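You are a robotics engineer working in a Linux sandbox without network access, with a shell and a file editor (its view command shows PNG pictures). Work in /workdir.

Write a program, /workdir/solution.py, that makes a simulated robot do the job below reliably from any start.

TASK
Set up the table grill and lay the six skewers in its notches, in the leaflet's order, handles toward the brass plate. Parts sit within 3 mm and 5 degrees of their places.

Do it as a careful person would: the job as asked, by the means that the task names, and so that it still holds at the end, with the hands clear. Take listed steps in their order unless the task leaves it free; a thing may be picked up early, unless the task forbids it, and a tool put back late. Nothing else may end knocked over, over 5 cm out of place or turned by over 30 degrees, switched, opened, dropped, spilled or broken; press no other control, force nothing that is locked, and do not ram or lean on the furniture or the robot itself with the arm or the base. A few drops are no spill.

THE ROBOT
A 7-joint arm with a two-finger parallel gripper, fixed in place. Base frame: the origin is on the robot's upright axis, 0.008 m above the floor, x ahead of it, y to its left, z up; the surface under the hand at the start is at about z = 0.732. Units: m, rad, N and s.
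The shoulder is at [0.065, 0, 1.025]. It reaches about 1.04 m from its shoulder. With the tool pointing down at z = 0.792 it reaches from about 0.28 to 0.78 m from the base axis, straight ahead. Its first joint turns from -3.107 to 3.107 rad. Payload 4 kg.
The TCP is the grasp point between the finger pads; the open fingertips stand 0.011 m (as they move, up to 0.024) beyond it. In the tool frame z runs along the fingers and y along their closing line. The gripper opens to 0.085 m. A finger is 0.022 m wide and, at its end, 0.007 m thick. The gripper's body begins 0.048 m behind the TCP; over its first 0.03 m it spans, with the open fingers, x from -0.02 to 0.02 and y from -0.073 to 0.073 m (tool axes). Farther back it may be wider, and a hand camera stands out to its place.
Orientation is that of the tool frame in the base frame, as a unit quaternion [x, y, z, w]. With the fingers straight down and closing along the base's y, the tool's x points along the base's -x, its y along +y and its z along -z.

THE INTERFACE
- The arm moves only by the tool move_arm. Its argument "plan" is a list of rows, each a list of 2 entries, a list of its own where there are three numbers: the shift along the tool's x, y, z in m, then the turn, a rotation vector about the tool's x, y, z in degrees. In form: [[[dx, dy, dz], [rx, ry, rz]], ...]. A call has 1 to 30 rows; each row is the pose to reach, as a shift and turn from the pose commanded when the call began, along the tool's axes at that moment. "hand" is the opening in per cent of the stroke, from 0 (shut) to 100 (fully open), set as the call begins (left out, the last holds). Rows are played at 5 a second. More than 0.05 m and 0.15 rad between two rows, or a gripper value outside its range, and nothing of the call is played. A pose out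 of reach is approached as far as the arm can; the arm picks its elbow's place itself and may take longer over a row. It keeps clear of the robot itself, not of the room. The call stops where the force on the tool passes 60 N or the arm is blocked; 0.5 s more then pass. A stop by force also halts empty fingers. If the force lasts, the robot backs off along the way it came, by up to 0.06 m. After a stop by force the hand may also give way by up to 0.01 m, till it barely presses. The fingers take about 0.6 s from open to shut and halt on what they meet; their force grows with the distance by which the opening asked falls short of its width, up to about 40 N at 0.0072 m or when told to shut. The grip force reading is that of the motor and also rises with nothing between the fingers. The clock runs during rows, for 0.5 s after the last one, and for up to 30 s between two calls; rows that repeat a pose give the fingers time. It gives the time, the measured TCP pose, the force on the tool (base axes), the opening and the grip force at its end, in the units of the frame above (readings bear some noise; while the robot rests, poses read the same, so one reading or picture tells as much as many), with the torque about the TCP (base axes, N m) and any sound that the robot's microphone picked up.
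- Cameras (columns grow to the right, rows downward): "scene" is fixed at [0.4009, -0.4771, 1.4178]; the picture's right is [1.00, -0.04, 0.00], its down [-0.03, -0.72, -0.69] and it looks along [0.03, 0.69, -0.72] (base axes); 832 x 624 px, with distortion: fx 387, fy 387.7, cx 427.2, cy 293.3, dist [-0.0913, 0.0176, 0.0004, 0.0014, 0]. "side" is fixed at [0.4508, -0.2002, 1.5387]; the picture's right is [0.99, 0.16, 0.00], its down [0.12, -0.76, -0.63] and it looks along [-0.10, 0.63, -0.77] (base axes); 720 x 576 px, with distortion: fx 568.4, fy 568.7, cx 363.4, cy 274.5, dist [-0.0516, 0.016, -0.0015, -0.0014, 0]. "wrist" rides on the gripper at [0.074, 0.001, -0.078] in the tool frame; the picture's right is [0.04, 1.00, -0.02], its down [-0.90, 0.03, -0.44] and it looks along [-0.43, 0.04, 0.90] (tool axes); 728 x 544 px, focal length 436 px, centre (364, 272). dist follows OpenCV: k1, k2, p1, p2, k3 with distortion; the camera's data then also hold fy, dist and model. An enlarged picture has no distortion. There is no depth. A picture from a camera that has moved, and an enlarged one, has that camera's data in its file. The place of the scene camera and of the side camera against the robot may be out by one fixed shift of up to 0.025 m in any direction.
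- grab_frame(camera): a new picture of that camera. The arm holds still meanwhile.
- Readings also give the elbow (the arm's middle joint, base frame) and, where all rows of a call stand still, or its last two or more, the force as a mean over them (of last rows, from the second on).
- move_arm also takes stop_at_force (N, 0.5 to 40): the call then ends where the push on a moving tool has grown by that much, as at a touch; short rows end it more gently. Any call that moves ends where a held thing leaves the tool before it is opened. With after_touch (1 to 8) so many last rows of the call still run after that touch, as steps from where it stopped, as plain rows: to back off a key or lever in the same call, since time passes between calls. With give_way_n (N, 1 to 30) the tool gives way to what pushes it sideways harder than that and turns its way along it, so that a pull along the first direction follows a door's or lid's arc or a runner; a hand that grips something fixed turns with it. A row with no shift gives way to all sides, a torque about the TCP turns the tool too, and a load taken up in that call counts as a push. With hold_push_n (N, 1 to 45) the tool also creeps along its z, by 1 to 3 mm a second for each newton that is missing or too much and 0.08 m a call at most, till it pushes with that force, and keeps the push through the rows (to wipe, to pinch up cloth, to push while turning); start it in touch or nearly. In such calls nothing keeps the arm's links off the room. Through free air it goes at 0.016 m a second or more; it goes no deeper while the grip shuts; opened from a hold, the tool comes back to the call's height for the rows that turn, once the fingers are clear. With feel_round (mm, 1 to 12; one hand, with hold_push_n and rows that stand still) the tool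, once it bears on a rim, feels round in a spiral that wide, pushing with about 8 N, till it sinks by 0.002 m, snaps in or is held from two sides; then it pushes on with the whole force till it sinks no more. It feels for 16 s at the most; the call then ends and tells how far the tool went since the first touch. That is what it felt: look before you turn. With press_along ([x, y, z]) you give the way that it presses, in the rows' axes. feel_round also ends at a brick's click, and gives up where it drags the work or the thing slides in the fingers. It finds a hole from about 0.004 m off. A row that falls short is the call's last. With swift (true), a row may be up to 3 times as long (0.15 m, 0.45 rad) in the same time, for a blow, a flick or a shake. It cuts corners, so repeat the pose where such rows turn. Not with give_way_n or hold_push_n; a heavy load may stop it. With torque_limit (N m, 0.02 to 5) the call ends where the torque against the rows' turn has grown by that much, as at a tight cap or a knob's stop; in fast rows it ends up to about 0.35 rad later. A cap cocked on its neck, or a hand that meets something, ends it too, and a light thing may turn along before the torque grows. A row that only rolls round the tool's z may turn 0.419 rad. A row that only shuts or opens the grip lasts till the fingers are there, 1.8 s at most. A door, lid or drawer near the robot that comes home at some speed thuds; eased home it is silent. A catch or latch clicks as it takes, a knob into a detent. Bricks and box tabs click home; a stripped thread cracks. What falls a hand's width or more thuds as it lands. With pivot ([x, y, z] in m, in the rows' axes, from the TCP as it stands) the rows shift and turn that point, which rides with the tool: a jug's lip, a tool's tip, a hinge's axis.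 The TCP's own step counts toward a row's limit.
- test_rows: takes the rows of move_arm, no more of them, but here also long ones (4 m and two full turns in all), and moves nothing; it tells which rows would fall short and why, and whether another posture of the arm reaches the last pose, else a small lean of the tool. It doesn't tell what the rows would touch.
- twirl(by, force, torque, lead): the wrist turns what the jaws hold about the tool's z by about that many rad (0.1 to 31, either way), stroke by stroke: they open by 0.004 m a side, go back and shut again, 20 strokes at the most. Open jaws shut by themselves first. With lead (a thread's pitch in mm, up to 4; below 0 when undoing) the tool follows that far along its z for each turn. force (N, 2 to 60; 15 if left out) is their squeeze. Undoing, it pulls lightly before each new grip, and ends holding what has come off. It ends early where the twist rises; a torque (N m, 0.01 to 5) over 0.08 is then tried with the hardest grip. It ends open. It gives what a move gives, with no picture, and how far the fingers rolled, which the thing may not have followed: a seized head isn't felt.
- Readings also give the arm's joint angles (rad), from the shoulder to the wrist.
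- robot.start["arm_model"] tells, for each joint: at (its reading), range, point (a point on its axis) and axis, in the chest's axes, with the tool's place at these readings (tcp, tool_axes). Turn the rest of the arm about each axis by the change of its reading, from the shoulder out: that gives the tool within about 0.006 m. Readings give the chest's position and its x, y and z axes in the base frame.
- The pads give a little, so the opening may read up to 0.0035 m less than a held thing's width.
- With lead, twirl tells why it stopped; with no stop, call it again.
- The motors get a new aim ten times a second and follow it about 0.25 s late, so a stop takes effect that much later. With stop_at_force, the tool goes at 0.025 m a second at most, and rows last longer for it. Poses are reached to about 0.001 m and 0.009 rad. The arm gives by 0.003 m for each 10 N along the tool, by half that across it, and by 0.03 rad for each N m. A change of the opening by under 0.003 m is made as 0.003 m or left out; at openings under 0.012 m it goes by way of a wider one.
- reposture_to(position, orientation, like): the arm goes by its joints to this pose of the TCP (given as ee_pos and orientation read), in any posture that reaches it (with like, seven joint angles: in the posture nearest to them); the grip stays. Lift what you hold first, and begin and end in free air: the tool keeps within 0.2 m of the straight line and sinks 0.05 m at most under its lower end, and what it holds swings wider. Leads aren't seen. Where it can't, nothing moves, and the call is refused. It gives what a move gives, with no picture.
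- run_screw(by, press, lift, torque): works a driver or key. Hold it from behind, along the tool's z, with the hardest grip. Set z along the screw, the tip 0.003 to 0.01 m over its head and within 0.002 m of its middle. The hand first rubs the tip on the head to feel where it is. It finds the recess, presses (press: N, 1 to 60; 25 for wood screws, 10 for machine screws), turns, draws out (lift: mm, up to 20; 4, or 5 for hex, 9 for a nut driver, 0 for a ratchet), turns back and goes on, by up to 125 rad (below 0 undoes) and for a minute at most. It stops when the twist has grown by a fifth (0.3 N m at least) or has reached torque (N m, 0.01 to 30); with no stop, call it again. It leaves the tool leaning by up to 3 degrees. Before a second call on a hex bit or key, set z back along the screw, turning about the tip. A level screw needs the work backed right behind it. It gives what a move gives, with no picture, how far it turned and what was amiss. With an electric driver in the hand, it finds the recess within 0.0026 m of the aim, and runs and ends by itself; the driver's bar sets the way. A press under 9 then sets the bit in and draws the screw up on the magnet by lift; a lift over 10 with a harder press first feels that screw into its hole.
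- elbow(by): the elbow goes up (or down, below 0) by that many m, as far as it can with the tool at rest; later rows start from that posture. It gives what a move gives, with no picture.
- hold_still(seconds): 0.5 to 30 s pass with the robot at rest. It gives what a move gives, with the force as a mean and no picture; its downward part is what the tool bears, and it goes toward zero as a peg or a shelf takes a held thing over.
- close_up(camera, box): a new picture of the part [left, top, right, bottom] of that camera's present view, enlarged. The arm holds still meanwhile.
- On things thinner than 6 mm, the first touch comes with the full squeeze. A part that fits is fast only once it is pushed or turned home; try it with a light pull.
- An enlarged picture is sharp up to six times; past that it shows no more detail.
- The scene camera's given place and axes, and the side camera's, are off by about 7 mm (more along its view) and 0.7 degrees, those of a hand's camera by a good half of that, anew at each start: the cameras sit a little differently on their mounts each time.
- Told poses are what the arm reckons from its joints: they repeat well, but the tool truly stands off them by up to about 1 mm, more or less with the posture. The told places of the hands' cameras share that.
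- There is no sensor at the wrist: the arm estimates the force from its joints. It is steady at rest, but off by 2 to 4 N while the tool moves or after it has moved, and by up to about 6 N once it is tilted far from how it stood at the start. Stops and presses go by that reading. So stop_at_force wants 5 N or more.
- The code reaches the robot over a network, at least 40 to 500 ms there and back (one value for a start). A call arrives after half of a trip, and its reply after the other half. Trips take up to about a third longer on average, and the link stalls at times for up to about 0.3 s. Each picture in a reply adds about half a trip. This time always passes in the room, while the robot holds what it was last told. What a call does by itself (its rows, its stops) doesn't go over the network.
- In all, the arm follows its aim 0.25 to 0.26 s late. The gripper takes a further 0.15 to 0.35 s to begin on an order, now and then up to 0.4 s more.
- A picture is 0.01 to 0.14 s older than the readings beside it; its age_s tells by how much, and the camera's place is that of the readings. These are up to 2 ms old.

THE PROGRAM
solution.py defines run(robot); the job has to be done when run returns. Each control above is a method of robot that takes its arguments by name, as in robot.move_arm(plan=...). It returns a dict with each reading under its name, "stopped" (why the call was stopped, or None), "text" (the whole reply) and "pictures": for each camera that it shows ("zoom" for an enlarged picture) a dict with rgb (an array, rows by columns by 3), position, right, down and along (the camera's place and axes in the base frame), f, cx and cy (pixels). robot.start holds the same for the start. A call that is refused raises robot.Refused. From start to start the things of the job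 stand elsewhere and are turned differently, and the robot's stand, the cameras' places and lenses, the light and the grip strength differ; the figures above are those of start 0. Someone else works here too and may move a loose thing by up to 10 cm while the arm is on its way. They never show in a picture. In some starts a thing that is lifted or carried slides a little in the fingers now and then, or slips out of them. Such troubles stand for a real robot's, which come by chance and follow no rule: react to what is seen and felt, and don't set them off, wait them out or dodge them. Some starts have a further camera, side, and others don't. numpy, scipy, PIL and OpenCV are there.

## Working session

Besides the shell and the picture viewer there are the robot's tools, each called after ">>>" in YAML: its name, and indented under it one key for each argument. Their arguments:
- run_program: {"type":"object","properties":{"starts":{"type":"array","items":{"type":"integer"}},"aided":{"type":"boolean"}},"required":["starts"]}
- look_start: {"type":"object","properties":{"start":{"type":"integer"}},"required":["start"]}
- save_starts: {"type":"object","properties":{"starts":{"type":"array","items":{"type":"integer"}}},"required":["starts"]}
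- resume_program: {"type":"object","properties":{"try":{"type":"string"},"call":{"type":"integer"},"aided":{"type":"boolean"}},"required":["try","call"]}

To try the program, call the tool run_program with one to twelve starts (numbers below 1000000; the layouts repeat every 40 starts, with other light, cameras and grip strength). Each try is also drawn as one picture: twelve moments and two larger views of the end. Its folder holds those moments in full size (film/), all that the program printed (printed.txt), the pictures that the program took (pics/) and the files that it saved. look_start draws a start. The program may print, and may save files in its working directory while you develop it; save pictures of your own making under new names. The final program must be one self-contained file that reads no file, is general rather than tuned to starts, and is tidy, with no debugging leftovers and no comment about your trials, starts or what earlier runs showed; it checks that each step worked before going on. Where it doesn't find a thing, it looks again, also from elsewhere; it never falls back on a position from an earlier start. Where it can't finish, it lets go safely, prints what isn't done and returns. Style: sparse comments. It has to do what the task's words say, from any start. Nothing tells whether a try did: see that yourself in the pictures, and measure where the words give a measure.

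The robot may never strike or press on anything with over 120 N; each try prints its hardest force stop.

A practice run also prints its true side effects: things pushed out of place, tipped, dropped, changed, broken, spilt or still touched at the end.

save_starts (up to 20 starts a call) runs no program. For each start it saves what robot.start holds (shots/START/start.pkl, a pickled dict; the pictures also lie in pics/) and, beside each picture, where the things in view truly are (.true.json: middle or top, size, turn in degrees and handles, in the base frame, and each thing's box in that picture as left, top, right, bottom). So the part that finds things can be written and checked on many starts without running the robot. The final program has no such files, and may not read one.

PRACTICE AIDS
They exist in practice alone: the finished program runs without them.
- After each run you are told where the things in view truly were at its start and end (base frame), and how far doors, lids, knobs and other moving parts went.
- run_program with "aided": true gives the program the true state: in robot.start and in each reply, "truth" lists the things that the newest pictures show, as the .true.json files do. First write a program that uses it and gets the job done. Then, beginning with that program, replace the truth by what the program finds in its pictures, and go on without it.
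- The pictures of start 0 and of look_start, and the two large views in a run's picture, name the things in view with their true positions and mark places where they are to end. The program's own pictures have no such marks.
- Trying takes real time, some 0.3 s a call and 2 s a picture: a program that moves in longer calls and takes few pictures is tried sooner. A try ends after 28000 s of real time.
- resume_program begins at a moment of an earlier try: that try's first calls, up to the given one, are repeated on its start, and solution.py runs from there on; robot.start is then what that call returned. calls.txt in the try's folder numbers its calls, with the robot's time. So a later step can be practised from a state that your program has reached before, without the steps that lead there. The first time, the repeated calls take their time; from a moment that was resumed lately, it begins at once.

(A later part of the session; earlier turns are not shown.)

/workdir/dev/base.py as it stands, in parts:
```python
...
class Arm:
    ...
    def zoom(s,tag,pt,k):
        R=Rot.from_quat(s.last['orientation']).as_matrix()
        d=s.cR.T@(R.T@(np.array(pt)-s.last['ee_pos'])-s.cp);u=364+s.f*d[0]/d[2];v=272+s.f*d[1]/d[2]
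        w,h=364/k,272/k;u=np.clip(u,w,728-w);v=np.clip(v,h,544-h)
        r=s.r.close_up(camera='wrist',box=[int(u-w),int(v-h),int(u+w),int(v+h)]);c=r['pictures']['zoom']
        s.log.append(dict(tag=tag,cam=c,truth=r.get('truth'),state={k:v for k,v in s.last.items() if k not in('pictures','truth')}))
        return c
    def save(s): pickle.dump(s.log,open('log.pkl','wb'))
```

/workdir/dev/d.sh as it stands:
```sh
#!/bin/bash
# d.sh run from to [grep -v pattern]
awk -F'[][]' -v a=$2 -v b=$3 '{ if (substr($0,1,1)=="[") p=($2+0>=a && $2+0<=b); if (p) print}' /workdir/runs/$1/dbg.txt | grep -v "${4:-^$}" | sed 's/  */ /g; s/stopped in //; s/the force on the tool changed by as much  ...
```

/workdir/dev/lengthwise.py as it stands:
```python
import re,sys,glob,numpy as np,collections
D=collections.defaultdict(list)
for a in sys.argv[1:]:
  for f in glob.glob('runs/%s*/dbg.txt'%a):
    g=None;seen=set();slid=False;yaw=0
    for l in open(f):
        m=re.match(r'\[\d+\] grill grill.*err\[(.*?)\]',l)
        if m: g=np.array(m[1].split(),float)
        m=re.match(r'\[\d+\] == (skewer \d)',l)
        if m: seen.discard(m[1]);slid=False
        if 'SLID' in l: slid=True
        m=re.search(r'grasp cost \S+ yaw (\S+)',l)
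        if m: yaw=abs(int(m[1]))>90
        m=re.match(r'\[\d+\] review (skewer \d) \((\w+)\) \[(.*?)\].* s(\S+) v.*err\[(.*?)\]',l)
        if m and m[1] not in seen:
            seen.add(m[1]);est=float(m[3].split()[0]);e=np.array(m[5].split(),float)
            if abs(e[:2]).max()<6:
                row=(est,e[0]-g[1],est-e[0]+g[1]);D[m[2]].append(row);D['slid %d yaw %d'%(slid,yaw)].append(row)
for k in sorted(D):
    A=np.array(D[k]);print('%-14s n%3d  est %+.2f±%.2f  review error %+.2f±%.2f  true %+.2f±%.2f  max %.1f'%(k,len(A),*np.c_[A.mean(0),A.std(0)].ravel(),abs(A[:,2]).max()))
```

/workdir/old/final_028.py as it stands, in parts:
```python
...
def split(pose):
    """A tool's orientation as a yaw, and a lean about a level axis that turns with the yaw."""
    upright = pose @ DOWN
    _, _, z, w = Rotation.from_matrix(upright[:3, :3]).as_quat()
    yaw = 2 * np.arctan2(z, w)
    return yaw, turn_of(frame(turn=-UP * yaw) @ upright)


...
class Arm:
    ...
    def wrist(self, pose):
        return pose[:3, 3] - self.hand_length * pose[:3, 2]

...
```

```bash
cd /workdir && dev/d.sh 032_start1001 38 85 'pinch\|gap\|^  ' | head -14; dev/d.sh 032_start120 180 620 'pinch\|still there\|check grill\|gap\|\] grill\|examine\|seek\|grasp\|width\|down' | grep -v "review" | cut -c1-120 | head -60
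```

```text
[41] examine basket s0.89 v1.00 err[ 0. 0.9 -0.5 -0.1]
[41] == basket 1 basket s0.89 v1.00 err[ 0. 0.9 -0.5 -0.1]
[41] grasp cost 0.1 yaw 0 [0. 0.] [ 0. 0. 53.] 35
[45] still there basket s0.78 v0.84 err[-0.1 0.8 -0.5 -0.1]
[48] still there basket s0.56 v0.75 err[ 0.2 1.3 -0.5 -0.1]
[49] width 0.0131 28.6 [-0.2 -0.1 0.3]
[53] in hand [0.8 0.8 2.3] [ 0. -0.2 0. ] basket s0.85 v0.65 err[-0.5 -0.5 1.3 0.2] 28.9
[53] check grill grill s0.79 v0.66 err[ 0.9 0.2 -0.5 0.4]
[57] in hand [0.3 0.3 0.8] [-0. -0.3 0.2] basket s0.84 v0.66 err[-1.5 -0.9 2.5 0.4] 28.9
[59] down [[-0.3, 1.2, 2.4], [-0.5, 1.2, 3.0]] slant 1
[68] grill grill s0.87 v1.00 err[ 0.8 -0.3 -0.5 0.2]
[68] review basket 1 [-0.4 -1.6 -0.4] [-0.1 1.1 -0.1] basket s0.91 v1.00 err[ 0.6 -0.5 -1.4 0.2]
[74] examine basket s0.92 v1.00 err[-0.2 0.1 0.7 -0.1]
[74] == basket 2 basket s0.92 v1.00 err[-0.2 0.1 0.7 -0.1]
 mince s0.63 v1.00 err[ 0.3 0.2 -0.4 -0.4]
[189] == skewer 1 (mince) mince s0.63 v1.00 err[ 0.3 0.2 -0.4 -0.4]
[205] in hand [ 0.2 0.2 -0.5] [ 0. -0.3 0.2] mince s0.72 v0.85 err[ 0.3 0.7 -0.7 0.2] 1.0
[209] in hand [-0.2 0. 0.3] [-0. 0.2 -0.2] mince s0.69 v0.81 err[-0.1 0.5 -0.8 0. ] 1.4
 chicken s0.66 v1.00 err[ 0.8 0.3 -0.4 -0.2]
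[226] == skewer 2 (chicken) chicken s0.66 v1.00 err[ 0.8 0.3 -0.4 -0.2]
[243] SLID 0.6 0.82
[243] in hand [-0.2 0. 4.6] [-0. -1. 0.1] chicken s0.82 v0.83 err[0.3 0.9 4.9 0.2] 1.8
[247] in hand [ 0.3 0. -0.6] [ 0. 0.2 -0.2] chicken s0.76 v0.83 err[1.3 0.1 3.5 0. ] tilt1 1.7
[264] == skewer 3 (pepper) pepper s0.68 v1.00 err[ 0.6 0.7 -0.4 0.1]
[281] SLID 0.63 0.79
[281] in hand [ 0.3 -0.1 3.4] [-0. -0.6 -0.1] pepper s0.79 v0.83 err[ 1.1 -0.2 4.4 -0. ] tilt1 0.6
[285] in hand [ 0.2 -0.2 -0.4] [0. 0.3 0.3] pepper s0.72 v0.83 err[ 1.3 -0.4 3.9 0.2] tilt1 1.4
[297] NOT IN PLACE skewer 2 (chicken)
[297] NOT IN PLACE skewer 3 (pepper)
 chicken s0.66 v1.00 err[-0.2 0.9 3.5 0.3] tilt4
 chicken s0.63 v1.00 err[ 0.2 1.3 -4.5 -0.9]
[303] == skewer 2 (chicken) chicken s0.66 v1.00 err[-0.2 0.9 3.5 0.3] tilt4
[325] in hand [-0. -0.1 0.5] [-0. 0.8 -0.1] chicken s0.80 v0.85 err[-0.2 1. 3. 0.2] tilt1 2.1
[329] in hand [ 0.2 0.2 -0.1] [ 0. 0.2 -0.1] chicken s0.79 v0.85 err[0.1 0.4 2.8 0.1] tilt1 1.8
[343] NOT IN PLACE skewer 3 (pepper)
 pepper s0.67 v1.00 err[ 0.6 -0.4 5. -0.6] tilt8
[349] == skewer 3 (pepper) pepper s0.67 v1.00 err[ 0.6 -0.4 5. -0.6] tilt8
[365] in hand [ 0.1 0.1 -0.1] [0. 1.1 0. ] pepper s0.73 v0.85 err[0.4 0.7 3.5 0. ] tilt6 1.8
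[369] in hand [ 0.1 0. -0.2] [ 0. -0.1 0.3] pepper s0.65 v0.85 err[ 0.2 -0.1 3.8 0.3] tilt6 2.0
[371] STOP row 6: the held thing left the tool; the commanded pose is ['carry', 'lower', 'move', 'play']
[386] == skewer 4 (mince) mince s0.67 v1.00 err[ 0.9 -0.3 -0.4 -0.2]
[405] in hand [ 0. -0.2 -0. ] [0. 0.7 0.2] mince s0.69 v0.83 err[ 0.6 0.3 -0.5 0. ] 0.7
[409] in hand [0. 0.1 0. ] [ 0. 0.4 -0. ] mince s0.73 v0.83 err[ 0.5 0.3 -0.6 -0. ] tilt1 0.8
[420] NOT IN PLACE skewer 4 (mince)
[426] == skewer 4 (mince) mince s0.68 v1.00 err[-0.1 0.4 1.3 -0.4] tilt8
[442] in hand [ 0. -0.2 0.2] [0. 0.5 0.2] mince s0.65 v0.85 err[ 0.8 -0.1 0.3 0.2] tilt1 1.0
[446] in hand [ 0.2 -0.3 -0.6] [ 0. 0.2 -0. ] mince s0.63 v0.85 err[ 0.7 0. -0. 0.2] tilt1 0.8
 chicken s0.62 v1.00 err[ 1.1 -0.9 -0.4 0.2]
[464] == skewer 5 (chicken) chicken s0.62 v1.00 err[ 1.1 -0.9 -0.4 0.2]
[482] SLID 0.66 0.77
[482] in hand [-0.5 -0.1 3.4] [-0. -1.1 0.3] chicken s0.77 v0.83 err[0.8 0.5 3.6 0.3] 1.1
[486] in hand [ 0.1 -0.2 -0. ] [-0. 0.1 -0. ] chicken s0.74 v0.83 err[ 0.4 -0. 3.4 0.2] tilt2 1.6
 pepper s0.64 v1.00 err[ 1.5 -1.3 -0.4 -0.7]
[505] == skewer 6 (pepper) pepper s0.64 v1.00 err[ 1.5 -1.3 -0.4 -0.7]
[522] in hand [-0.1 0.1 0.5] [-0. 0.4 -0. ] pepper s0.67 v0.83 err[1.5 0.5 0.3 0.1] tilt1 1.6
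[526] in hand [-0. -0.4 -0. ] [-0. -0.1 0.4] pepper s0.69 v0.83 err[ 1.3 0.8 -0.5 0.5] tilt1 1.4
[540] NOT IN PLACE skewer 6 (pepper)
 pepper s0.70 v1.00 err[-0.3 0. 8.6 -0.4] tilt8
[546] == skewer 6 (pepper) pepper s0.70 v1.00 err[-0.3 0. 8.6 -0.4] tilt8
[562] in hand [ 0.5 -0.4 -0.4] [0. 1.1 0.3] pepper s0.65 v0.85 err[ 0.4 0.4 6.1 -0.9] tilt15 2.7
[566] in hand [-0. -0.1 -0.2] [-0. 0.4 -0.4] pepper s0.71 v0.85 err[ 0.9 0.4 6.5 -0.3] tilt15 2.5
[570] STOP row 6: the held thing left the tool; the commanded pose is ['carry', 'lower', 'move', 'play']
[579] NOT IN PLACE skewer 6 (pepper)
[585] == skewer 6 (pepper) pepper s0.68 v1.00 err[-0.8 -1.7 4.6 -1.4] tilt8
[609] TROUBLE it slipped out of the fingers
```

```bash
cd /workdir && python dev/lengthwise.py 024 025 026 032; grep "review skewer" runs/032_start120/dbg.txt | sed 's/  */ /g' | awk '{$2="";$3=""; print}' | sed 's/\] \[[^]]*\] [a-z]*/]/' | cut -c1-90 | tail -32; find runs -name "*zoom*.png" | head -5; f=$(find runs -name "*zoom*.json" | head -1); cat $f | cut -c1-700
```

```text
chicken        n 82  est -0.20±0.67  review error -0.07±0.63  true -0.13±0.95  max 3.4
mince          n 86  est -0.34±0.88  review error +0.16±0.60  true -0.50±0.94  max 3.9
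pepper         n 83  est -0.45±0.76  review error +0.03±0.56  true -0.48±0.88  max 2.8
slid 0 yaw 0   n146  est -0.18±0.66  review error +0.04±0.62  true -0.22±0.83  max 2.4
slid 0 yaw 1   n 53  est -0.53±0.68  review error +0.10±0.58  true -0.63±0.63  max 1.9
slid 1 yaw 0   n 36  est -0.48±1.20  review error -0.03±0.59  true -0.45±1.51  max 3.9
slid 1 yaw 1   n 16  est -0.72±0.66  review error +0.04±0.61  true -0.77±0.65  max 1.9
[380]   3 (pepper) [-1. -1.6 -0. ] s0.61 v1.00 err[-0.1 -1.1 0. -1.4] tilt8
[420]   1 (mince) [-0.8 -0.4 -0. ] s0.58 v1.00 err[ 0.3 1.1 0. -0.1] tilt8
[420]   2 (chicken) [-0.3 -0.2 0. ] s0.58 v1.00 err[0.4 0.2 0. 0. ] tilt8
[420]   3 (pepper) [-0.9 -1.4 -0. ] s0.59 v1.00 err[-0. -0.7 0. -1.1] tilt8
[420]   4 (mince) [-1.4 1.9 0. ] s0.62 v1.00 err[-0.4 2.8 0. 1.2] tilt8
[458]   1 (mince) [-0.8 1.1 -0. ] s0.61 v1.00 err[0.2 2.5 0. 1.1] tilt8
[458]   2 (chicken) [-1.6 -0.5 -0. ] s0.57 v1.00 err[-1. -0.1 0. 0.2] tilt8
[458]   3 (pepper) [-0.7 -1.8 -0. ] s0.59 v1.00 err[ 0.1 -1.2 0. -1.4] tilt8
[458]   4 (mince) [-1. 0.2 0. ] s0.63 v1.00 err[0.4 0.1 0. 0.2] tilt8
[499]   1 (mince) [-0.6 0.8 -0. ] s0.58 v1.00 err[0.5 2.2 0. 0.8] tilt8
[499]   2 (chicken) [-1.3 -0.5 -0. ] s0.59 v1.00 err[-0.6 -0.1 0. 0.1] tilt8
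[499]   3 (pepper) [-0.6 -0.9 0. ] s0.55 v1.00 err[ 0.3 -0.3 0. -0.9] tilt8
[499]   4 (mince) [-0.9 -0.3 0. ] s0.62 v1.00 err[ 0.6 -0.4 0. -0.1] tilt8
[499]   5 (chicken) [-1.5 -0.2 -0. ] s0.58 v1.00 err[ 0.1 -0.1 0. -0.2] tilt8
[540]   1 (mince) [-0.9 1. -0. ] s0.59 v1.00 err[0.2 2.2 0. 0.9] tilt8
[540]   2 (chicken) [-1.6 -0.3 -0. ] s0.55 v1.00 err[-1. -0.1 0. 0.1] tilt8
[540]   3 (pepper) [-0.6 -1.6 0. ] s0.61 v1.00 err[ 0.3 -1.2 0. -1.3] tilt8
[540]   4 (mince) [-1.2 0. 0. ] s0.65 v1.00 err[ 0.2 -0.3 0. 0.1] tilt8
[540]   5 (chicken) [-1.3 -0.4 0. ] s0.59 v1.00 err[ 0.3 -0.4 0. -0.2] tilt8
[540]   6 (pepper) [-3.2 -0.9 0. ] s0.62 v1.00 err[-1.1 -1.7 0. -1. ] tilt8
[579]   1 (mince) [-0.9 1.1 -0. ] s0.61 v1.00 err[0.5 1.6 0. 1. ] tilt8
[579]   2 (chicken) [-0.2 -0.4 0. ] s0.57 v1.00 err[ 0.4 -0.1 0. -0. ] tilt8
[579]   3 (pepper) [-0.4 -1.6 0. ] s0.58 v1.00 err[ 0.3 -1.1 0. -1.4] tilt8
[579]   4 (mince) [-1. -0.2 0. ] s0.62 v1.00 err[ 0.3 -0.4 0. -0.1] tilt8
[579]   5 (chicken) [-2.6 -0.3 -0. ] s0.58 v1.00 err[-1.1 -0.2 0. -0.3] tilt8
[579]   6 (pepper) [-2.1 -0.8 0. ] s0.55 v1.00 err[-1.4 -0.8 0. -0.6] tilt8
[616]   1 (mince) [-2.3 -0.4 0. ] s0.59 v1.00 err[-1.2 1. 0. -0. ] tilt8
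[616]   2 (chicken) [-0.4 -0.2 0. ] s0.57 v1.00 err[0.4 0.1 0. 0. ] tilt8
[616]   3 (pepper) [-1.1 -1. -0. ] s0.58 v1.00 err[-0.2 -0.4 0. -0.9] tilt8
[616]   4 (mince) [-1.2 0.4 0. ] s0.64 v1.00 err[0.2 0.2 0. 0.2] tilt8
[616]   5 (chicken) [-2.4 -0.2 -0. ] s0.58 v1.00 err[-0.8 -0.2 0. -0.2] tilt8
[616]   6 (pepper) [-1.8 -1.4 0. ] s0.53 v1.00 err[-1.3 -0.5 0. -0.2] tilt8
runs/004_start1/pics/087_zoom.png
runs/004_start1/pics/057_zoom.png
runs/004_start1/pics/101_zoom.png
runs/004_start1/pics/070_zoom.png
runs/004_start1/pics/091_zoom.png
{"position": [0.1998, 0.5207, 1.0167], "right": [0.5381, -0.8421, 0.0357], "down": [-0.8428, -0.5383, 0.0044], "along": [0.0155, -0.0325, -0.9994], "f": 1133.2, "cx": 364.0, "cy": 269.0, "age_s": 0.053}
```

```bash
cd /workdir && tail -5 runs/032_start120/calls.txt && cat > solution.py <<'E'
import numpy as np
def run(robot):
    r = robot.grab_frame(camera="wrist")["pictures"]["wrist"]
    print({k: v for k, v in r.items() if k != "rgb"}, np.shape(r["rgb"]))
    for box in ([260, 130, 660, 430], [280, 140, 480, 430], [300, 300, 482, 436], [182, 136, 546, 408]):
        z = robot.close_up(camera="wrist", box=box)
        p = z["pictures"]["zoom"]
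        print(box, {k: v for k, v in p.items() if k != "rgb"}, np.shape(p["rgb"]))
    print(z["text"])
E
```

```text
613 1076.9 s grab_frame
614 1079.0 s move_arm
615 1080.3 s hold_still
616 1080.7 s grab_frame
617 1083.3 s move_arm
```

>>> resume_program:
  try: "032_start120"
  call: 616
  aided: true

```text
start 120: the program ran to its end; ended at 1084 s after 5 calls; force stops 0; side effects: none; picture: runs/033_start120/film.png
truly, at the start (base frame, m): table grill middle [0.366, 0.538, 0.773], turned -21.0 degrees; charcoal basket middle [-0.001, 0.569, 0.756], turned 35.0 degrees; charcoal basket middle [0.541, 0.181, 0.756], turned 139.0 degrees; notched rail middle [0.22, 0.373, 0.744], turned -34.0 degrees; notched rail middle [0.254, 0.421, 0.744], turned -45.0 degrees; mince skewer middle [0.195, 0.693, 0.746], turned -34.0 degrees; chicken skewer middle [0.561, 0.377, 0.746], turned 149.0 degrees; pepper skewer middle [0.091, 0.737, 0.746], turned 139.0 degrees; mince skewer middle [0.643, 0.338, 0.746], turned 142.0 degrees; chicken skewer middle [0.13, 0.7, 0.746], turned 144.0 degrees; pepper skewer middle [0.605, 0.383, 0.746], turned 156.0 degrees; triangle pastry middle [0.695, 0.113, 0.745], turned -8.0 degrees; round biscuit middle [0.72, 0.179, 0.746], turned -20.0 degrees; long blue dish middle [0.72, 0.179, 0.736], turned -20.0 degrees
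truly, at the end (base frame, m): table grill middle [0.366, 0.538, 0.773], turned -21.0 degrees; charcoal basket middle [0.307, 0.562, 0.781], turned -21.0 degrees; charcoal basket middle [0.425, 0.515, 0.781], turned 159.0 degrees; notched rail middle [0.346, 0.487, 0.816], turned 159.0 degrees; notched rail middle [0.386, 0.588, 0.816], turned 159.0 degrees; mince skewer middle [0.268, 0.548, 0.82], turned -21.0 degrees; chicken skewer middle [0.41, 0.493, 0.82], turned -21.0 degrees; pepper skewer middle [0.447, 0.48, 0.82], turned -21.0 degrees; mince skewer middle [0.374, 0.507, 0.82], turned -21.0 degrees; chicken skewer middle [0.303, 0.535, 0.82], turned -21.0 degrees; pepper skewer middle [0.339, 0.521, 0.82], turned -21.0 degrees; oblong plate middle [0.14, 0.712, 0.735], turned -36.0 degrees; grill leaflet middle [0.466, 0.807, 0.864], turned -33.0 degrees; oblong plate middle [0.617, 0.374, 0.735], turned -26.0 degrees
{'position': array([0.31  , 0.5772, 1.0823]), 'right': array([ 0.9537, -0.3004,  0.011 ]), 'down': array([-0.2986, -0.9428,  0.1483]), 'along': array([-0.0342, -0.1448, -0.9889]), 'f': 376.1, 'cx': 364.0, 'cy': 272.0, 'age_s': 0.106} (544, 728, 3)
[260, 130, 660, 430] {'position': array([0.31  , 0.5772, 1.0823]), 'right': array([ 0.9538, -0.3003,  0.011 ]), 'down': array([-0.2985, -0.9428,  0.1483]), 'along': array([-0.0342, -0.1448, -0.9889]), 'f': 681.9, 'cx': 189.9, 'cy': 257.5, 'age_s': 0.108} (544, 728, 3)
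[280, 140, 480, 430] {'position': array([0.31  , 0.5772, 1.0823]), 'right': array([ 0.9537, -0.3003,  0.011 ]), 'down': array([-0.2986, -0.9428,  0.1483]), 'along': array([-0.0342, -0.1448, -0.9889]), 'f': 705.5, 'cx': 334.0, 'cy': 247.6, 'age_s': 0.104} (544, 728, 3)
[300, 300, 482, 436] {'position': array([0.31  , 0.5772, 1.0823]), 'right': array([ 0.9537, -0.3004,  0.011 ]), 'down': array([-0.2986, -0.9428,  0.1484]), 'along': array([-0.0342, -0.1448, -0.9889]), 'f': 1504.3, 'cx': 256.0, 'cy': -112.0, 'age_s': 0.133} (544, 728, 3)
[182, 136, 546, 408] {'position': array([0.31  , 0.5772, 1.0823]), 'right': array([ 0.9537, -0.3003,  0.011 ]), 'down': array([-0.2986, -0.9428,  0.1483]), 'along': array([-0.0342, -0.1448, -0.9889]), 'f': 752.1, 'cx': 364.0, 'cy': 272.0, 'age_s': 0.125} (544, 728, 3)
2.00 times; it has an f, cx and cy of its own
```

```bash
cd /workdir && cp old/final_028.py solution.py && ls runs/033_start120/pics && python - <<'E'
from PIL import Image
import glob
d='/workdir/runs/033_start120/pics/'
w=Image.open(sorted(glob.glob(d+'*wrist.png'))[-1]).crop((260,130,661,430)).resize((728,544),Image.BICUBIC)
z=Image.open(sorted(glob.glob(d+'*zoom.png'))[0])
W=Image.new('RGB',(1456,544));W.paste(w,(0,0));W.paste(z,(728,0));W.save('/workdir/view/a.jpg',quality=92)
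E
```

```text
670_wrist.json
670_wrist.png
671_wrist.json
671_wrist.png
672_zoom.json
672_zoom.png
673_zoom.json
673_zoom.png
674_zoom.json
674_zoom.png
675_zoom.json
675_zoom.png
```

View /workdir/view/a.jpg

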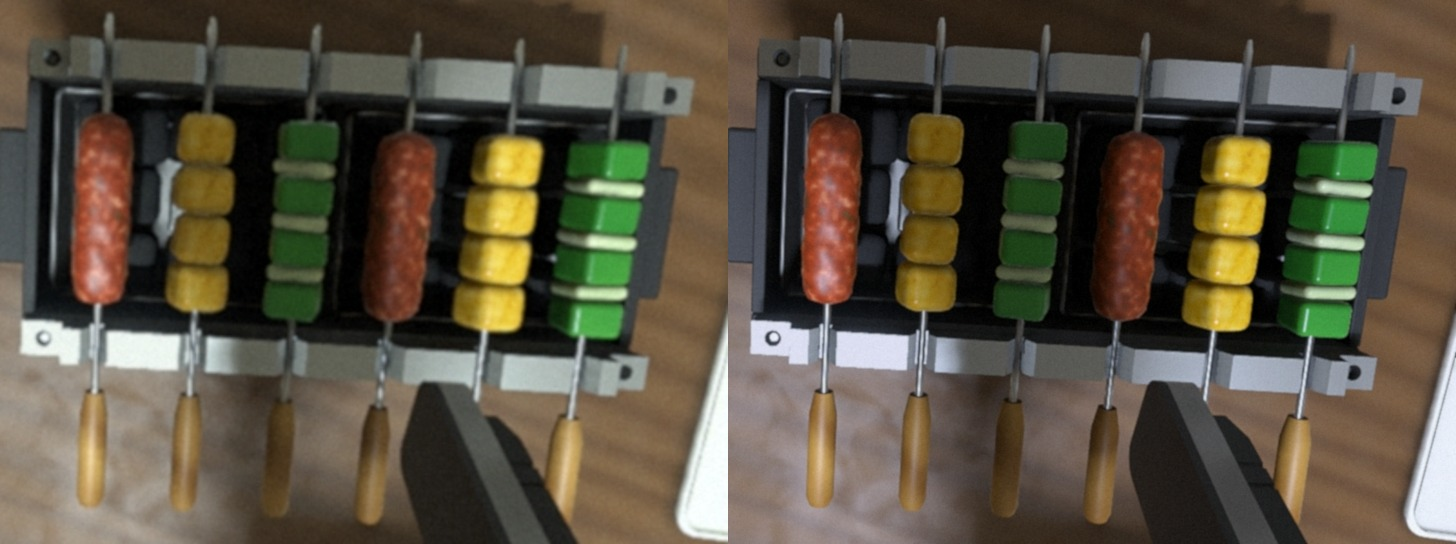

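```bash
cd /workdir; sed -n '360,382p;449,470p' runs/030_start1037/calls.txt | tr '\n' ';' && cat > solution.py <<'E'
import numpy as np
def run(robot):
    print(robot.start["text"][:330])
    for i in range(4):
        r = robot.hold_still(seconds=0.5)
        print(r["width"], r["gripper_force"], r["ee_pos"])
    r = robot.grab_frame(camera="wrist")
    print([(t["centre"], t["size"], t["tilt"]) for t in r["truth"] if t["name"].startswith("mince")])
E
```

```text
360 576.9 s move_arm;361 578.1 s hold_still;362 578.3 s grab_frame;363 579.5 s move_arm;364 580.7 s hold_still;365 581.9 s hold_still;366 583.1 s hold_still;367 584.3 s hold_still;368 585.4 s move_arm;369 586.6 s hold_still;370 587.9 s hold_still;371 589.1 s hold_still;372 590.3 s hold_still;373 591.5 s hold_still;374 592.7 s hold_still;375 593.9 s hold_still;376 595.1 s hold_still;377 596.4 s move_arm;378 597.7 s move_arm;379 601.6 s move_arm;380 603.5 s move_arm;381 604.8 s hold_still;382 604.9 s grab_frame;449 720.7 s hold_still;450 721.0 s grab_frame;451 724.1 s move_arm;452 725.3 s hold_still;453 725.5 s grab_frame;454 727.0 s move_arm;455 728.1 s hold_still;456 729.4 s hold_still;457 730.6 s hold_still;458 731.8 s hold_still;459 733.1 s move_arm;460 734.4 s move_arm;461 735.8 s hold_still;462 737.0 s hold_still;463 738.2 s hold_still;464 739.4 s hold_still;465 741.1 s move_arm;466 742.3 s hold_still;467 743.5 s hold_still;468 744.7 s hold_still;469 745.9 s hold_still;470 747.1 s hold_still;
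```

>>> resume_program:
  try: "030_start1037"
  call: 368
  aided: true

```text
start 1037: the program ran to its end; ended at 591 s after 5 calls; force stops 0; side effects: the hand isn't clear of skewer kefta0; picture: runs/034_start1037/film.png
truly, at the start (base frame, m): table grill middle [0.435, 0.396, 0.777], turned -27.0 degrees; charcoal basket middle [0.091, 0.39, 0.758], turned 47.0 degrees; charcoal basket middle [0.475, 0.074, 0.758], turned -53.0 degrees; notched rail middle [0.278, 0.232, 0.746], turned 140.0 degrees; notched rail middle [0.352, 0.279, 0.746], turned -22.0 degrees; mince skewer middle [0.654, 0.188, 0.747], turned -36.0 degrees; chicken skewer middle [0.68, 0.165, 0.747], turned 141.0 degrees; pepper skewer middle [0.202, 0.558, 0.747], turned -22.0 degrees; mince skewer middle [0.148, 0.593, 0.747], turned 151.0 degrees; chicken skewer middle [0.62, 0.209, 0.747], turned 137.0 degrees; pepper skewer middle [0.241, 0.541, 0.747], turned 156.0 degrees; oblong plate middle [0.653, 0.188, 0.736], turned -39.0 degrees; triangle pastry middle [0.737, -0.09, 0.747], turned -16.0 degrees; round biscuit middle [0.771, -0.03, 0.747], turned -28.0 degrees; long blue dish middle [0.771, -0.03, 0.737], turned -28.0 degrees
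truly, at the end (base frame, m): table grill middle [0.435, 0.396, 0.777], turned -27.0 degrees; charcoal basket middle [0.377, 0.426, 0.784], turned -27.0 degrees; charcoal basket middle [0.495, 0.366, 0.784], turned -27.0 degrees; notched rail middle [0.409, 0.345, 0.821], turned 153.0 degrees; notched rail middle [0.462, 0.448, 0.821], turned -27.0 degrees; mince skewer middle [0.658, 0.186, 0.747], turned -34.0 degrees; chicken skewer middle [0.68, 0.165, 0.747], turned 141.0 degrees; pepper skewer middle [0.202, 0.558, 0.747], turned -22.0 degrees; mince skewer middle [0.334, 0.419, 0.826], turned -27.0 degrees; chicken skewer middle [0.37, 0.401, 0.826], turned -27.0 degrees; pepper skewer middle [0.406, 0.382, 0.826], turned -27.0 degrees; oblong plate middle [0.653, 0.188, 0.736], turned -39.0 degrees; crescent pastry middle [0.808, 0.038, 0.748], turned -43.0 degrees; round biscuit middle [0.771, -0.03, 0.747], turned -28.0 degrees; long blue dish middle [0.771, -0.03, 0.737], turned -28.0 degrees; triangle pastry middle [0.737, -0.09, 0.747], turned -16.0 degrees
clock: 585.4
ee_pos: [0.6667, 0.2123, 0.8014]
orientation: [0.884, 0.425, -0.082, 0.177]
force: [0.0, -3.0, -1.8]
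moment: [-0.06, 0.15, -0.1]
width: 0.0201
gripper_force: 0.1
joint angles: [0.62, 1.197, 0.415, 0.705, -0.028, 1.436, 0.476]
elbow: [0.3831, 0.223, 1.176]
joints allow a turn about the tool's z of: [3.84, -2.793]
che
0.0201 0.1 [0.6666, 0.2122, 0.8018]
0.0201 0.0 [0.6665, 0.2122, 0.8018]
0.0201 0.1 [0.6665, 0.2122, 0.8018]
0.0201 0.1 [0.6665, 0.2121, 0.8018]
[([0.658, 0.186, 0.747], [0.021, 0.203, 0.021], 0), ([0.334, 0.419, 0.826], [0.021, 0.203, 0.021], 9)]
```

>>> resume_program:
  try: "030_start1037"
  call: 364
  aided: true

```text
start 1037: the program ran to its end; ended at 586 s after 5 calls; force stops 0; side effects: skewer kefta0 is still touched; picture: runs/035_start1037/film.png
truly, at the start (base frame, m): table grill middle [0.435, 0.396, 0.777], turned -27.0 degrees; charcoal basket middle [0.091, 0.39, 0.758], turned 47.0 degrees; charcoal basket middle [0.475, 0.074, 0.758], turned -53.0 degrees; notched rail middle [0.278, 0.232, 0.746], turned 140.0 degrees; notched rail middle [0.352, 0.279, 0.746], turned -22.0 degrees; mince skewer middle [0.654, 0.188, 0.747], turned -36.0 degrees; chicken skewer middle [0.68, 0.165, 0.747], turned 141.0 degrees; pepper skewer middle [0.202, 0.558, 0.747], turned -22.0 degrees; mince skewer middle [0.148, 0.593, 0.747], turned 151.0 degrees; chicken skewer middle [0.62, 0.209, 0.747], turned 137.0 degrees; pepper skewer middle [0.241, 0.541, 0.747], turned 156.0 degrees; oblong plate middle [0.653, 0.188, 0.736], turned -39.0 degrees; triangle pastry middle [0.737, -0.09, 0.747], turned -16.0 degrees; round biscuit middle [0.771, -0.03, 0.747], turned -28.0 degrees; long blue dish middle [0.771, -0.03, 0.737], turned -28.0 degrees
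truly, at the end (base frame, m): table grill middle [0.435, 0.396, 0.777], turned -27.0 degrees; charcoal basket middle [0.377, 0.426, 0.784], turned -27.0 degrees; charcoal basket middle [0.495, 0.366, 0.784], turned -27.0 degrees; notched rail middle [0.409, 0.345, 0.821], turned 153.0 degrees; notched rail middle [0.462, 0.448, 0.821], turned -27.0 degrees; mince skewer middle [0.655, 0.187, 0.748], turned -37.0 degrees; chicken skewer middle [0.68, 0.165, 0.747], turned 141.0 degrees; pepper skewer middle [0.202, 0.558, 0.747], turned -22.0 degrees; mince skewer middle [0.334, 0.419, 0.826], turned -27.0 degrees; chicken skewer middle [0.37, 0.401, 0.826], turned -27.0 degrees; pepper skewer middle [0.406, 0.382, 0.826], turned -27.0 degrees; oblong plate middle [0.653, 0.188, 0.736], turned -39.0 degrees; crescent pastry middle [0.808, 0.038, 0.748], turned -43.0 degrees; round biscuit middle [0.771, -0.03, 0.747], turned -28.0 degrees; long blue dish middle [0.771, -0.03, 0.737], turned -28.0 degrees; triangle pastry middle [0.737, -0.09, 0.747], turned -16.0 degrees
clock: 580.7
ee_pos: [0.6666, 0.2122, 0.7733]
orientation: [0.884, 0.425, -0.083, 0.176]
force: [-0.7, -0.1, -0.2]
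mean force: [-0.51, -0.21, -0.34]
moment: [-0.24, 0.01, 0.06]
width: 0.0207
gripper_force: 1.5
joint angles: [0.621, 1.234, 0.415, 0.716, -0.037, 1.395, 0.466]
elbow: [0.3871, 0.227, 1.162]
chest position: [0.0001, 
0.0207 1.9 [0.6666, 0.2122, 0.7733]
0.0207 1.5 [0.6666, 0.2122, 0.7733]
0.0207 1.9 [0.6666, 0.2122, 0.7733]
0.0207 1.7 [0.6666, 0.2122, 0.7733]
[([0.655, 0.187, 0.748], [0.021, 0.203, 0.021], 2), ([0.334, 0.419, 0.826], [0.021, 0.203, 0.021], 9)]
```

```bash
cd /workdir && cat dev/slips.py | head -30; python dev/slips.py 024 025 026 027 032 | tail -30
```

```text
import pickle,glob,sys,numpy as np
for d in sorted(sum([glob.glob('runs/%s*'%a) for a in sys.argv[1:]],[])):
    try: L=pickle.load(open(d+'/log.pkl','rb'))
    except Exception: continue
    D=open(d+'/dbg.txt').read();p0=None
    for i,e in enumerate(L):
        r=e['reply']
        if 'take' in e['stack'] and 'ee_pos' in r: p0,t0,w0=np.array(r['ee_pos']),r['clock'],r['width']
        if 'left the tool' in (r.get('stopped') or '') and ('bring' in e['stack'] or 'lower' in e['stack']):
            lost=any('[%d] TROUBLE it slipped'%n in D for n in range(e['n'],e['n']+14))
            if lost: dd=np.array(r['ee_pos'])-p0;print(d[5:],e['n'],e['stack'][-3:-1],'w %.0f'%(w0*1e3),'dt %.1f up %.0f aside %.0f'%(r['clock']-t0,dd[2]*1e3,np.hypot(*dd[:2])*1e3))
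024_start48 293 ['bring', 'move'] w 20 dt 0.9 up 6 aside 0
025_start117 326 ['bring', 'move'] w 22 dt 0.9 up 18 aside 1
025_start82 119 ['bring', 'go'] w 14 dt 2.7 up 142 aside 40
025_start85 83 ['bring', 'go'] w 13 dt 3.4 up 129 aside 0
026_start102 150 ['bring', 'move'] w 13 dt 1.5 up 30 aside 0
026_start103 84 ['bring', 'go'] w 14 dt 2.4 up 127 aside 0
026_start106 146 ['bring', 'go'] w 13 dt 2.7 up 123 aside 0
027_start72 206 ['bring', 'go'] w 14 dt 2.2 up 31 aside 0
```

```bash
cd /workdir && cp old/final_028.py solution.py && cat > dev/slid.py <<'E'
import re,sys,glob,numpy as np
rows=[]
for a in sys.argv[1:]:
  for f in sorted(glob.glob('runs/%s*/dbg.txt'%a)):
    s=None
    for l in open(f):
        m=re.match(r'\[(\d+)\] SLID (\S+) (\S+)',l)
        if m: s=m
        m=re.match(r'\[(\d+)\] in hand \[(.*?)\] \[(.*?)\] (mince|chicken|pepper) s(\S+) v\S+ err\[(.*?)\]( tilt\d+)?',l)
        if m and s and s[1]==m[1]:
            d,t,e=(np.array(m[i].split(),float) for i in (2,3,6))
            rows.append((d[2],'%s:%s %s dz%+.1f p%+.0f ez%+.1f ex%+.1f %s>%s%s'%(f.split('/')[1].replace('_start','_'),m[1],m[4][0],d[2],t[1],e[2],e[0],s[2][1:],s[3][1:],(m[7] or '').replace('tilt','t'))))
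for r in sorted(rows): print(r[1])
E
python dev/slid.py 024 025 026 027 032 | paste - - | column -t -s$'\t'
```

```text
bash: column: command not found
```

```bash
cd /workdir && python dev/slid.py 024 025 026 027 032 | cut -c2-
```

```text
32_1026:264 m dz-12.6 p+16 ez-13.0 ex+0.5 .59>.73 t31
25_88:419 p dz-9.2 p+7 ez-12.0 ex+0.8 .67>.78
27_54:370 p dz-9.2 p+1 ez-7.8 ex+1.6 .69>.8 t60
26_117:347 m dz-5.2 p-0 ez+0.3 ex+0.8 .59>.72 t1
24_41:285 p dz-5.0 p+3 ez-5.9 ex+0.7 .62>.8
26_99:424 p dz-4.8 p+2 ez-6.0 ex+1.8 .74>.85
25_87:291 p dz-4.7 p+3 ez-5.0 ex+0.6 .63>.83
26_99:296 p dz-4.4 p+1 ez-5.6 ex+1.3 .71>.82
26_104:258 m dz-4.3 p+2 ez-5.0 ex-0.7 .72>.85
27_72:365 c dz-3.8 p-5 ez+3.3 ex+0.8 .58>.79 t4
26_103:454 p dz-3.4 p+2 ez-3.6 ex+0.9 .71>.83
24_75:291 p dz-3.3 p-2 ez-3.2 ex-0.5 .57>.69
32_1026:389 m dz-3.1 p-6 ez+7.4 ex-6.2 .67>.86 t90
25_117:588 c dz-2.9 p-12 ez-2.4 ex-0.7 .5>.64 t1
26_117:385 c dz-2.9 p-12 ez-3.7 ex-0.5 .57>.67 t1
25_90:407 p dz-2.8 p+3 ez-4.3 ex+0.7 .72>.83
25_85:319 p dz-2.7 p+4 ez-2.9 ex+0.9 .63>.84
24_77:585 m dz-1.9 p-3 ez+2.3 ex-28.7 .7>.85 t90
24_77:438 m dz+0.2 p-14 ez+3.7 ex-2.6 .53>.87 t11
24_75:328 m dz+1.0 p-7 ez+2.9 ex-0.2 .66>.85
25_93:322 m dz+1.4 p-8 ez+1.9 ex-0.0 .73>.84
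32_1037:367 c dz+2.2 p+2 ez-0.8 ex-0.1 .71>.82
26_104:422 c dz+2.6 p-5 ez+4.4 ex+0.3 .74>.85 t1
32_1026:303 m dz+2.8 p-5 ez+8.2 ex-9.4 .72>.85 t89
26_117:268 c dz+2.9 p-2 ez+3.9 ex+0.2 .64>.75
24_78:400 p dz+3.0 p-0 ez+1.5 ex-0.7 .75>.87
26_98:278 p dz+3.0 p+0 ez+2.4 ex+0.8 .73>.86 t7
32_1001:361 c dz+3.0 p-3 ez+2.9 ex+0.3 .75>.86
24_76:354 c dz+3.1 p+2 ez+3.1 ex+0.2 .7>.82
25_80:268 c dz+3.1 p+1 ez+4.6 ex+1.2 .63>.83
25_85:279 c dz+3.1 p-1 ez+2.1 ex+0.5 .74>.86 t2
26_117:305 p dz+3.1 p-1 ez+3.7 ex+0.8 .69>.81
24_78:362 c dz+3.2 p-0 ez+2.0 ex+0.4 .69>.85
25_88:300 p dz+3.2 p+2 ez+1.7 ex+0.2 .65>.77
26_106:376 c dz+3.2 p+2 ez+2.6 ex-0.4 .72>.89
27_72:595 c dz+3.2 p+0 ez+3.2 ex+0.4 .55>.74
24_76:240 c dz+3.4 p+0 ez+3.6 ex+1.2 .71>.81
32_1001:203 m dz+3.4 p-5 ez+6.7 ex+0.7 .67>.78 t1
32_120:281 p dz+3.4 p-1 ez+4.4 ex+1.1 .63>.79 t1
32_120:482 c dz+3.4 p-1 ez+3.6 ex+0.8 .66>.77
25_80:309 p dz+3.5 p+2 ez+5.0 ex+1.7 .63>.78 t7
24_48:335 p dz+3.6 p-18 ez-4.7 ex-22.6 .6>.71 t90
24_48:623 c dz+3.6 p-3 ez+2.9 ex+0.6 .74>.88
24_76:400 p dz+3.6 p+2 ez+3.3 ex+0.4 .72>.83
24_77:283 p dz+3.7 p-5 ez+5.1 ex+0.4 .71>.83 t1
24_79:239 c dz+3.7 p-3 ez+4.3 ex+1.4 .74>.84
26_102:274 c dz+3.7 p-3 ez+4.5 ex+0.6 .67>.85
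24_77:581 m dz+3.8 p-9 ez+6.4 ex-27.0 .63>.83 t90
25_92:271 c dz+3.8 p+3 ez+1.0 ex+0.2 .68>.87
26_91:365 c dz+3.8 p-3 ez+3.4 ex-0.1 .77>.9
25_95:235 c dz+3.9 p-3 ez+3.7 ex+0.4 .74>.85
27_77:371 c dz+4.1 p-3 ez+4.3 ex+0.8 .68>.89
25_117:294 p dz+4.3 p-3 ez+4.9 ex+0.5 .75>.89
32_120:243 c dz+4.6 p-1 ez+4.9 ex+0.3 .6>.82
26_91:284 p dz+4.8 p-5 ez+5.2 ex+0.0 .78>.89 t8
24_46:291 p dz+5.2 p-3 ez+4.3 ex+0.7 .67>.82 t7
26_91:203 m dz+5.2 p-0 ez+3.5 ex-0.7 .73>.83
```

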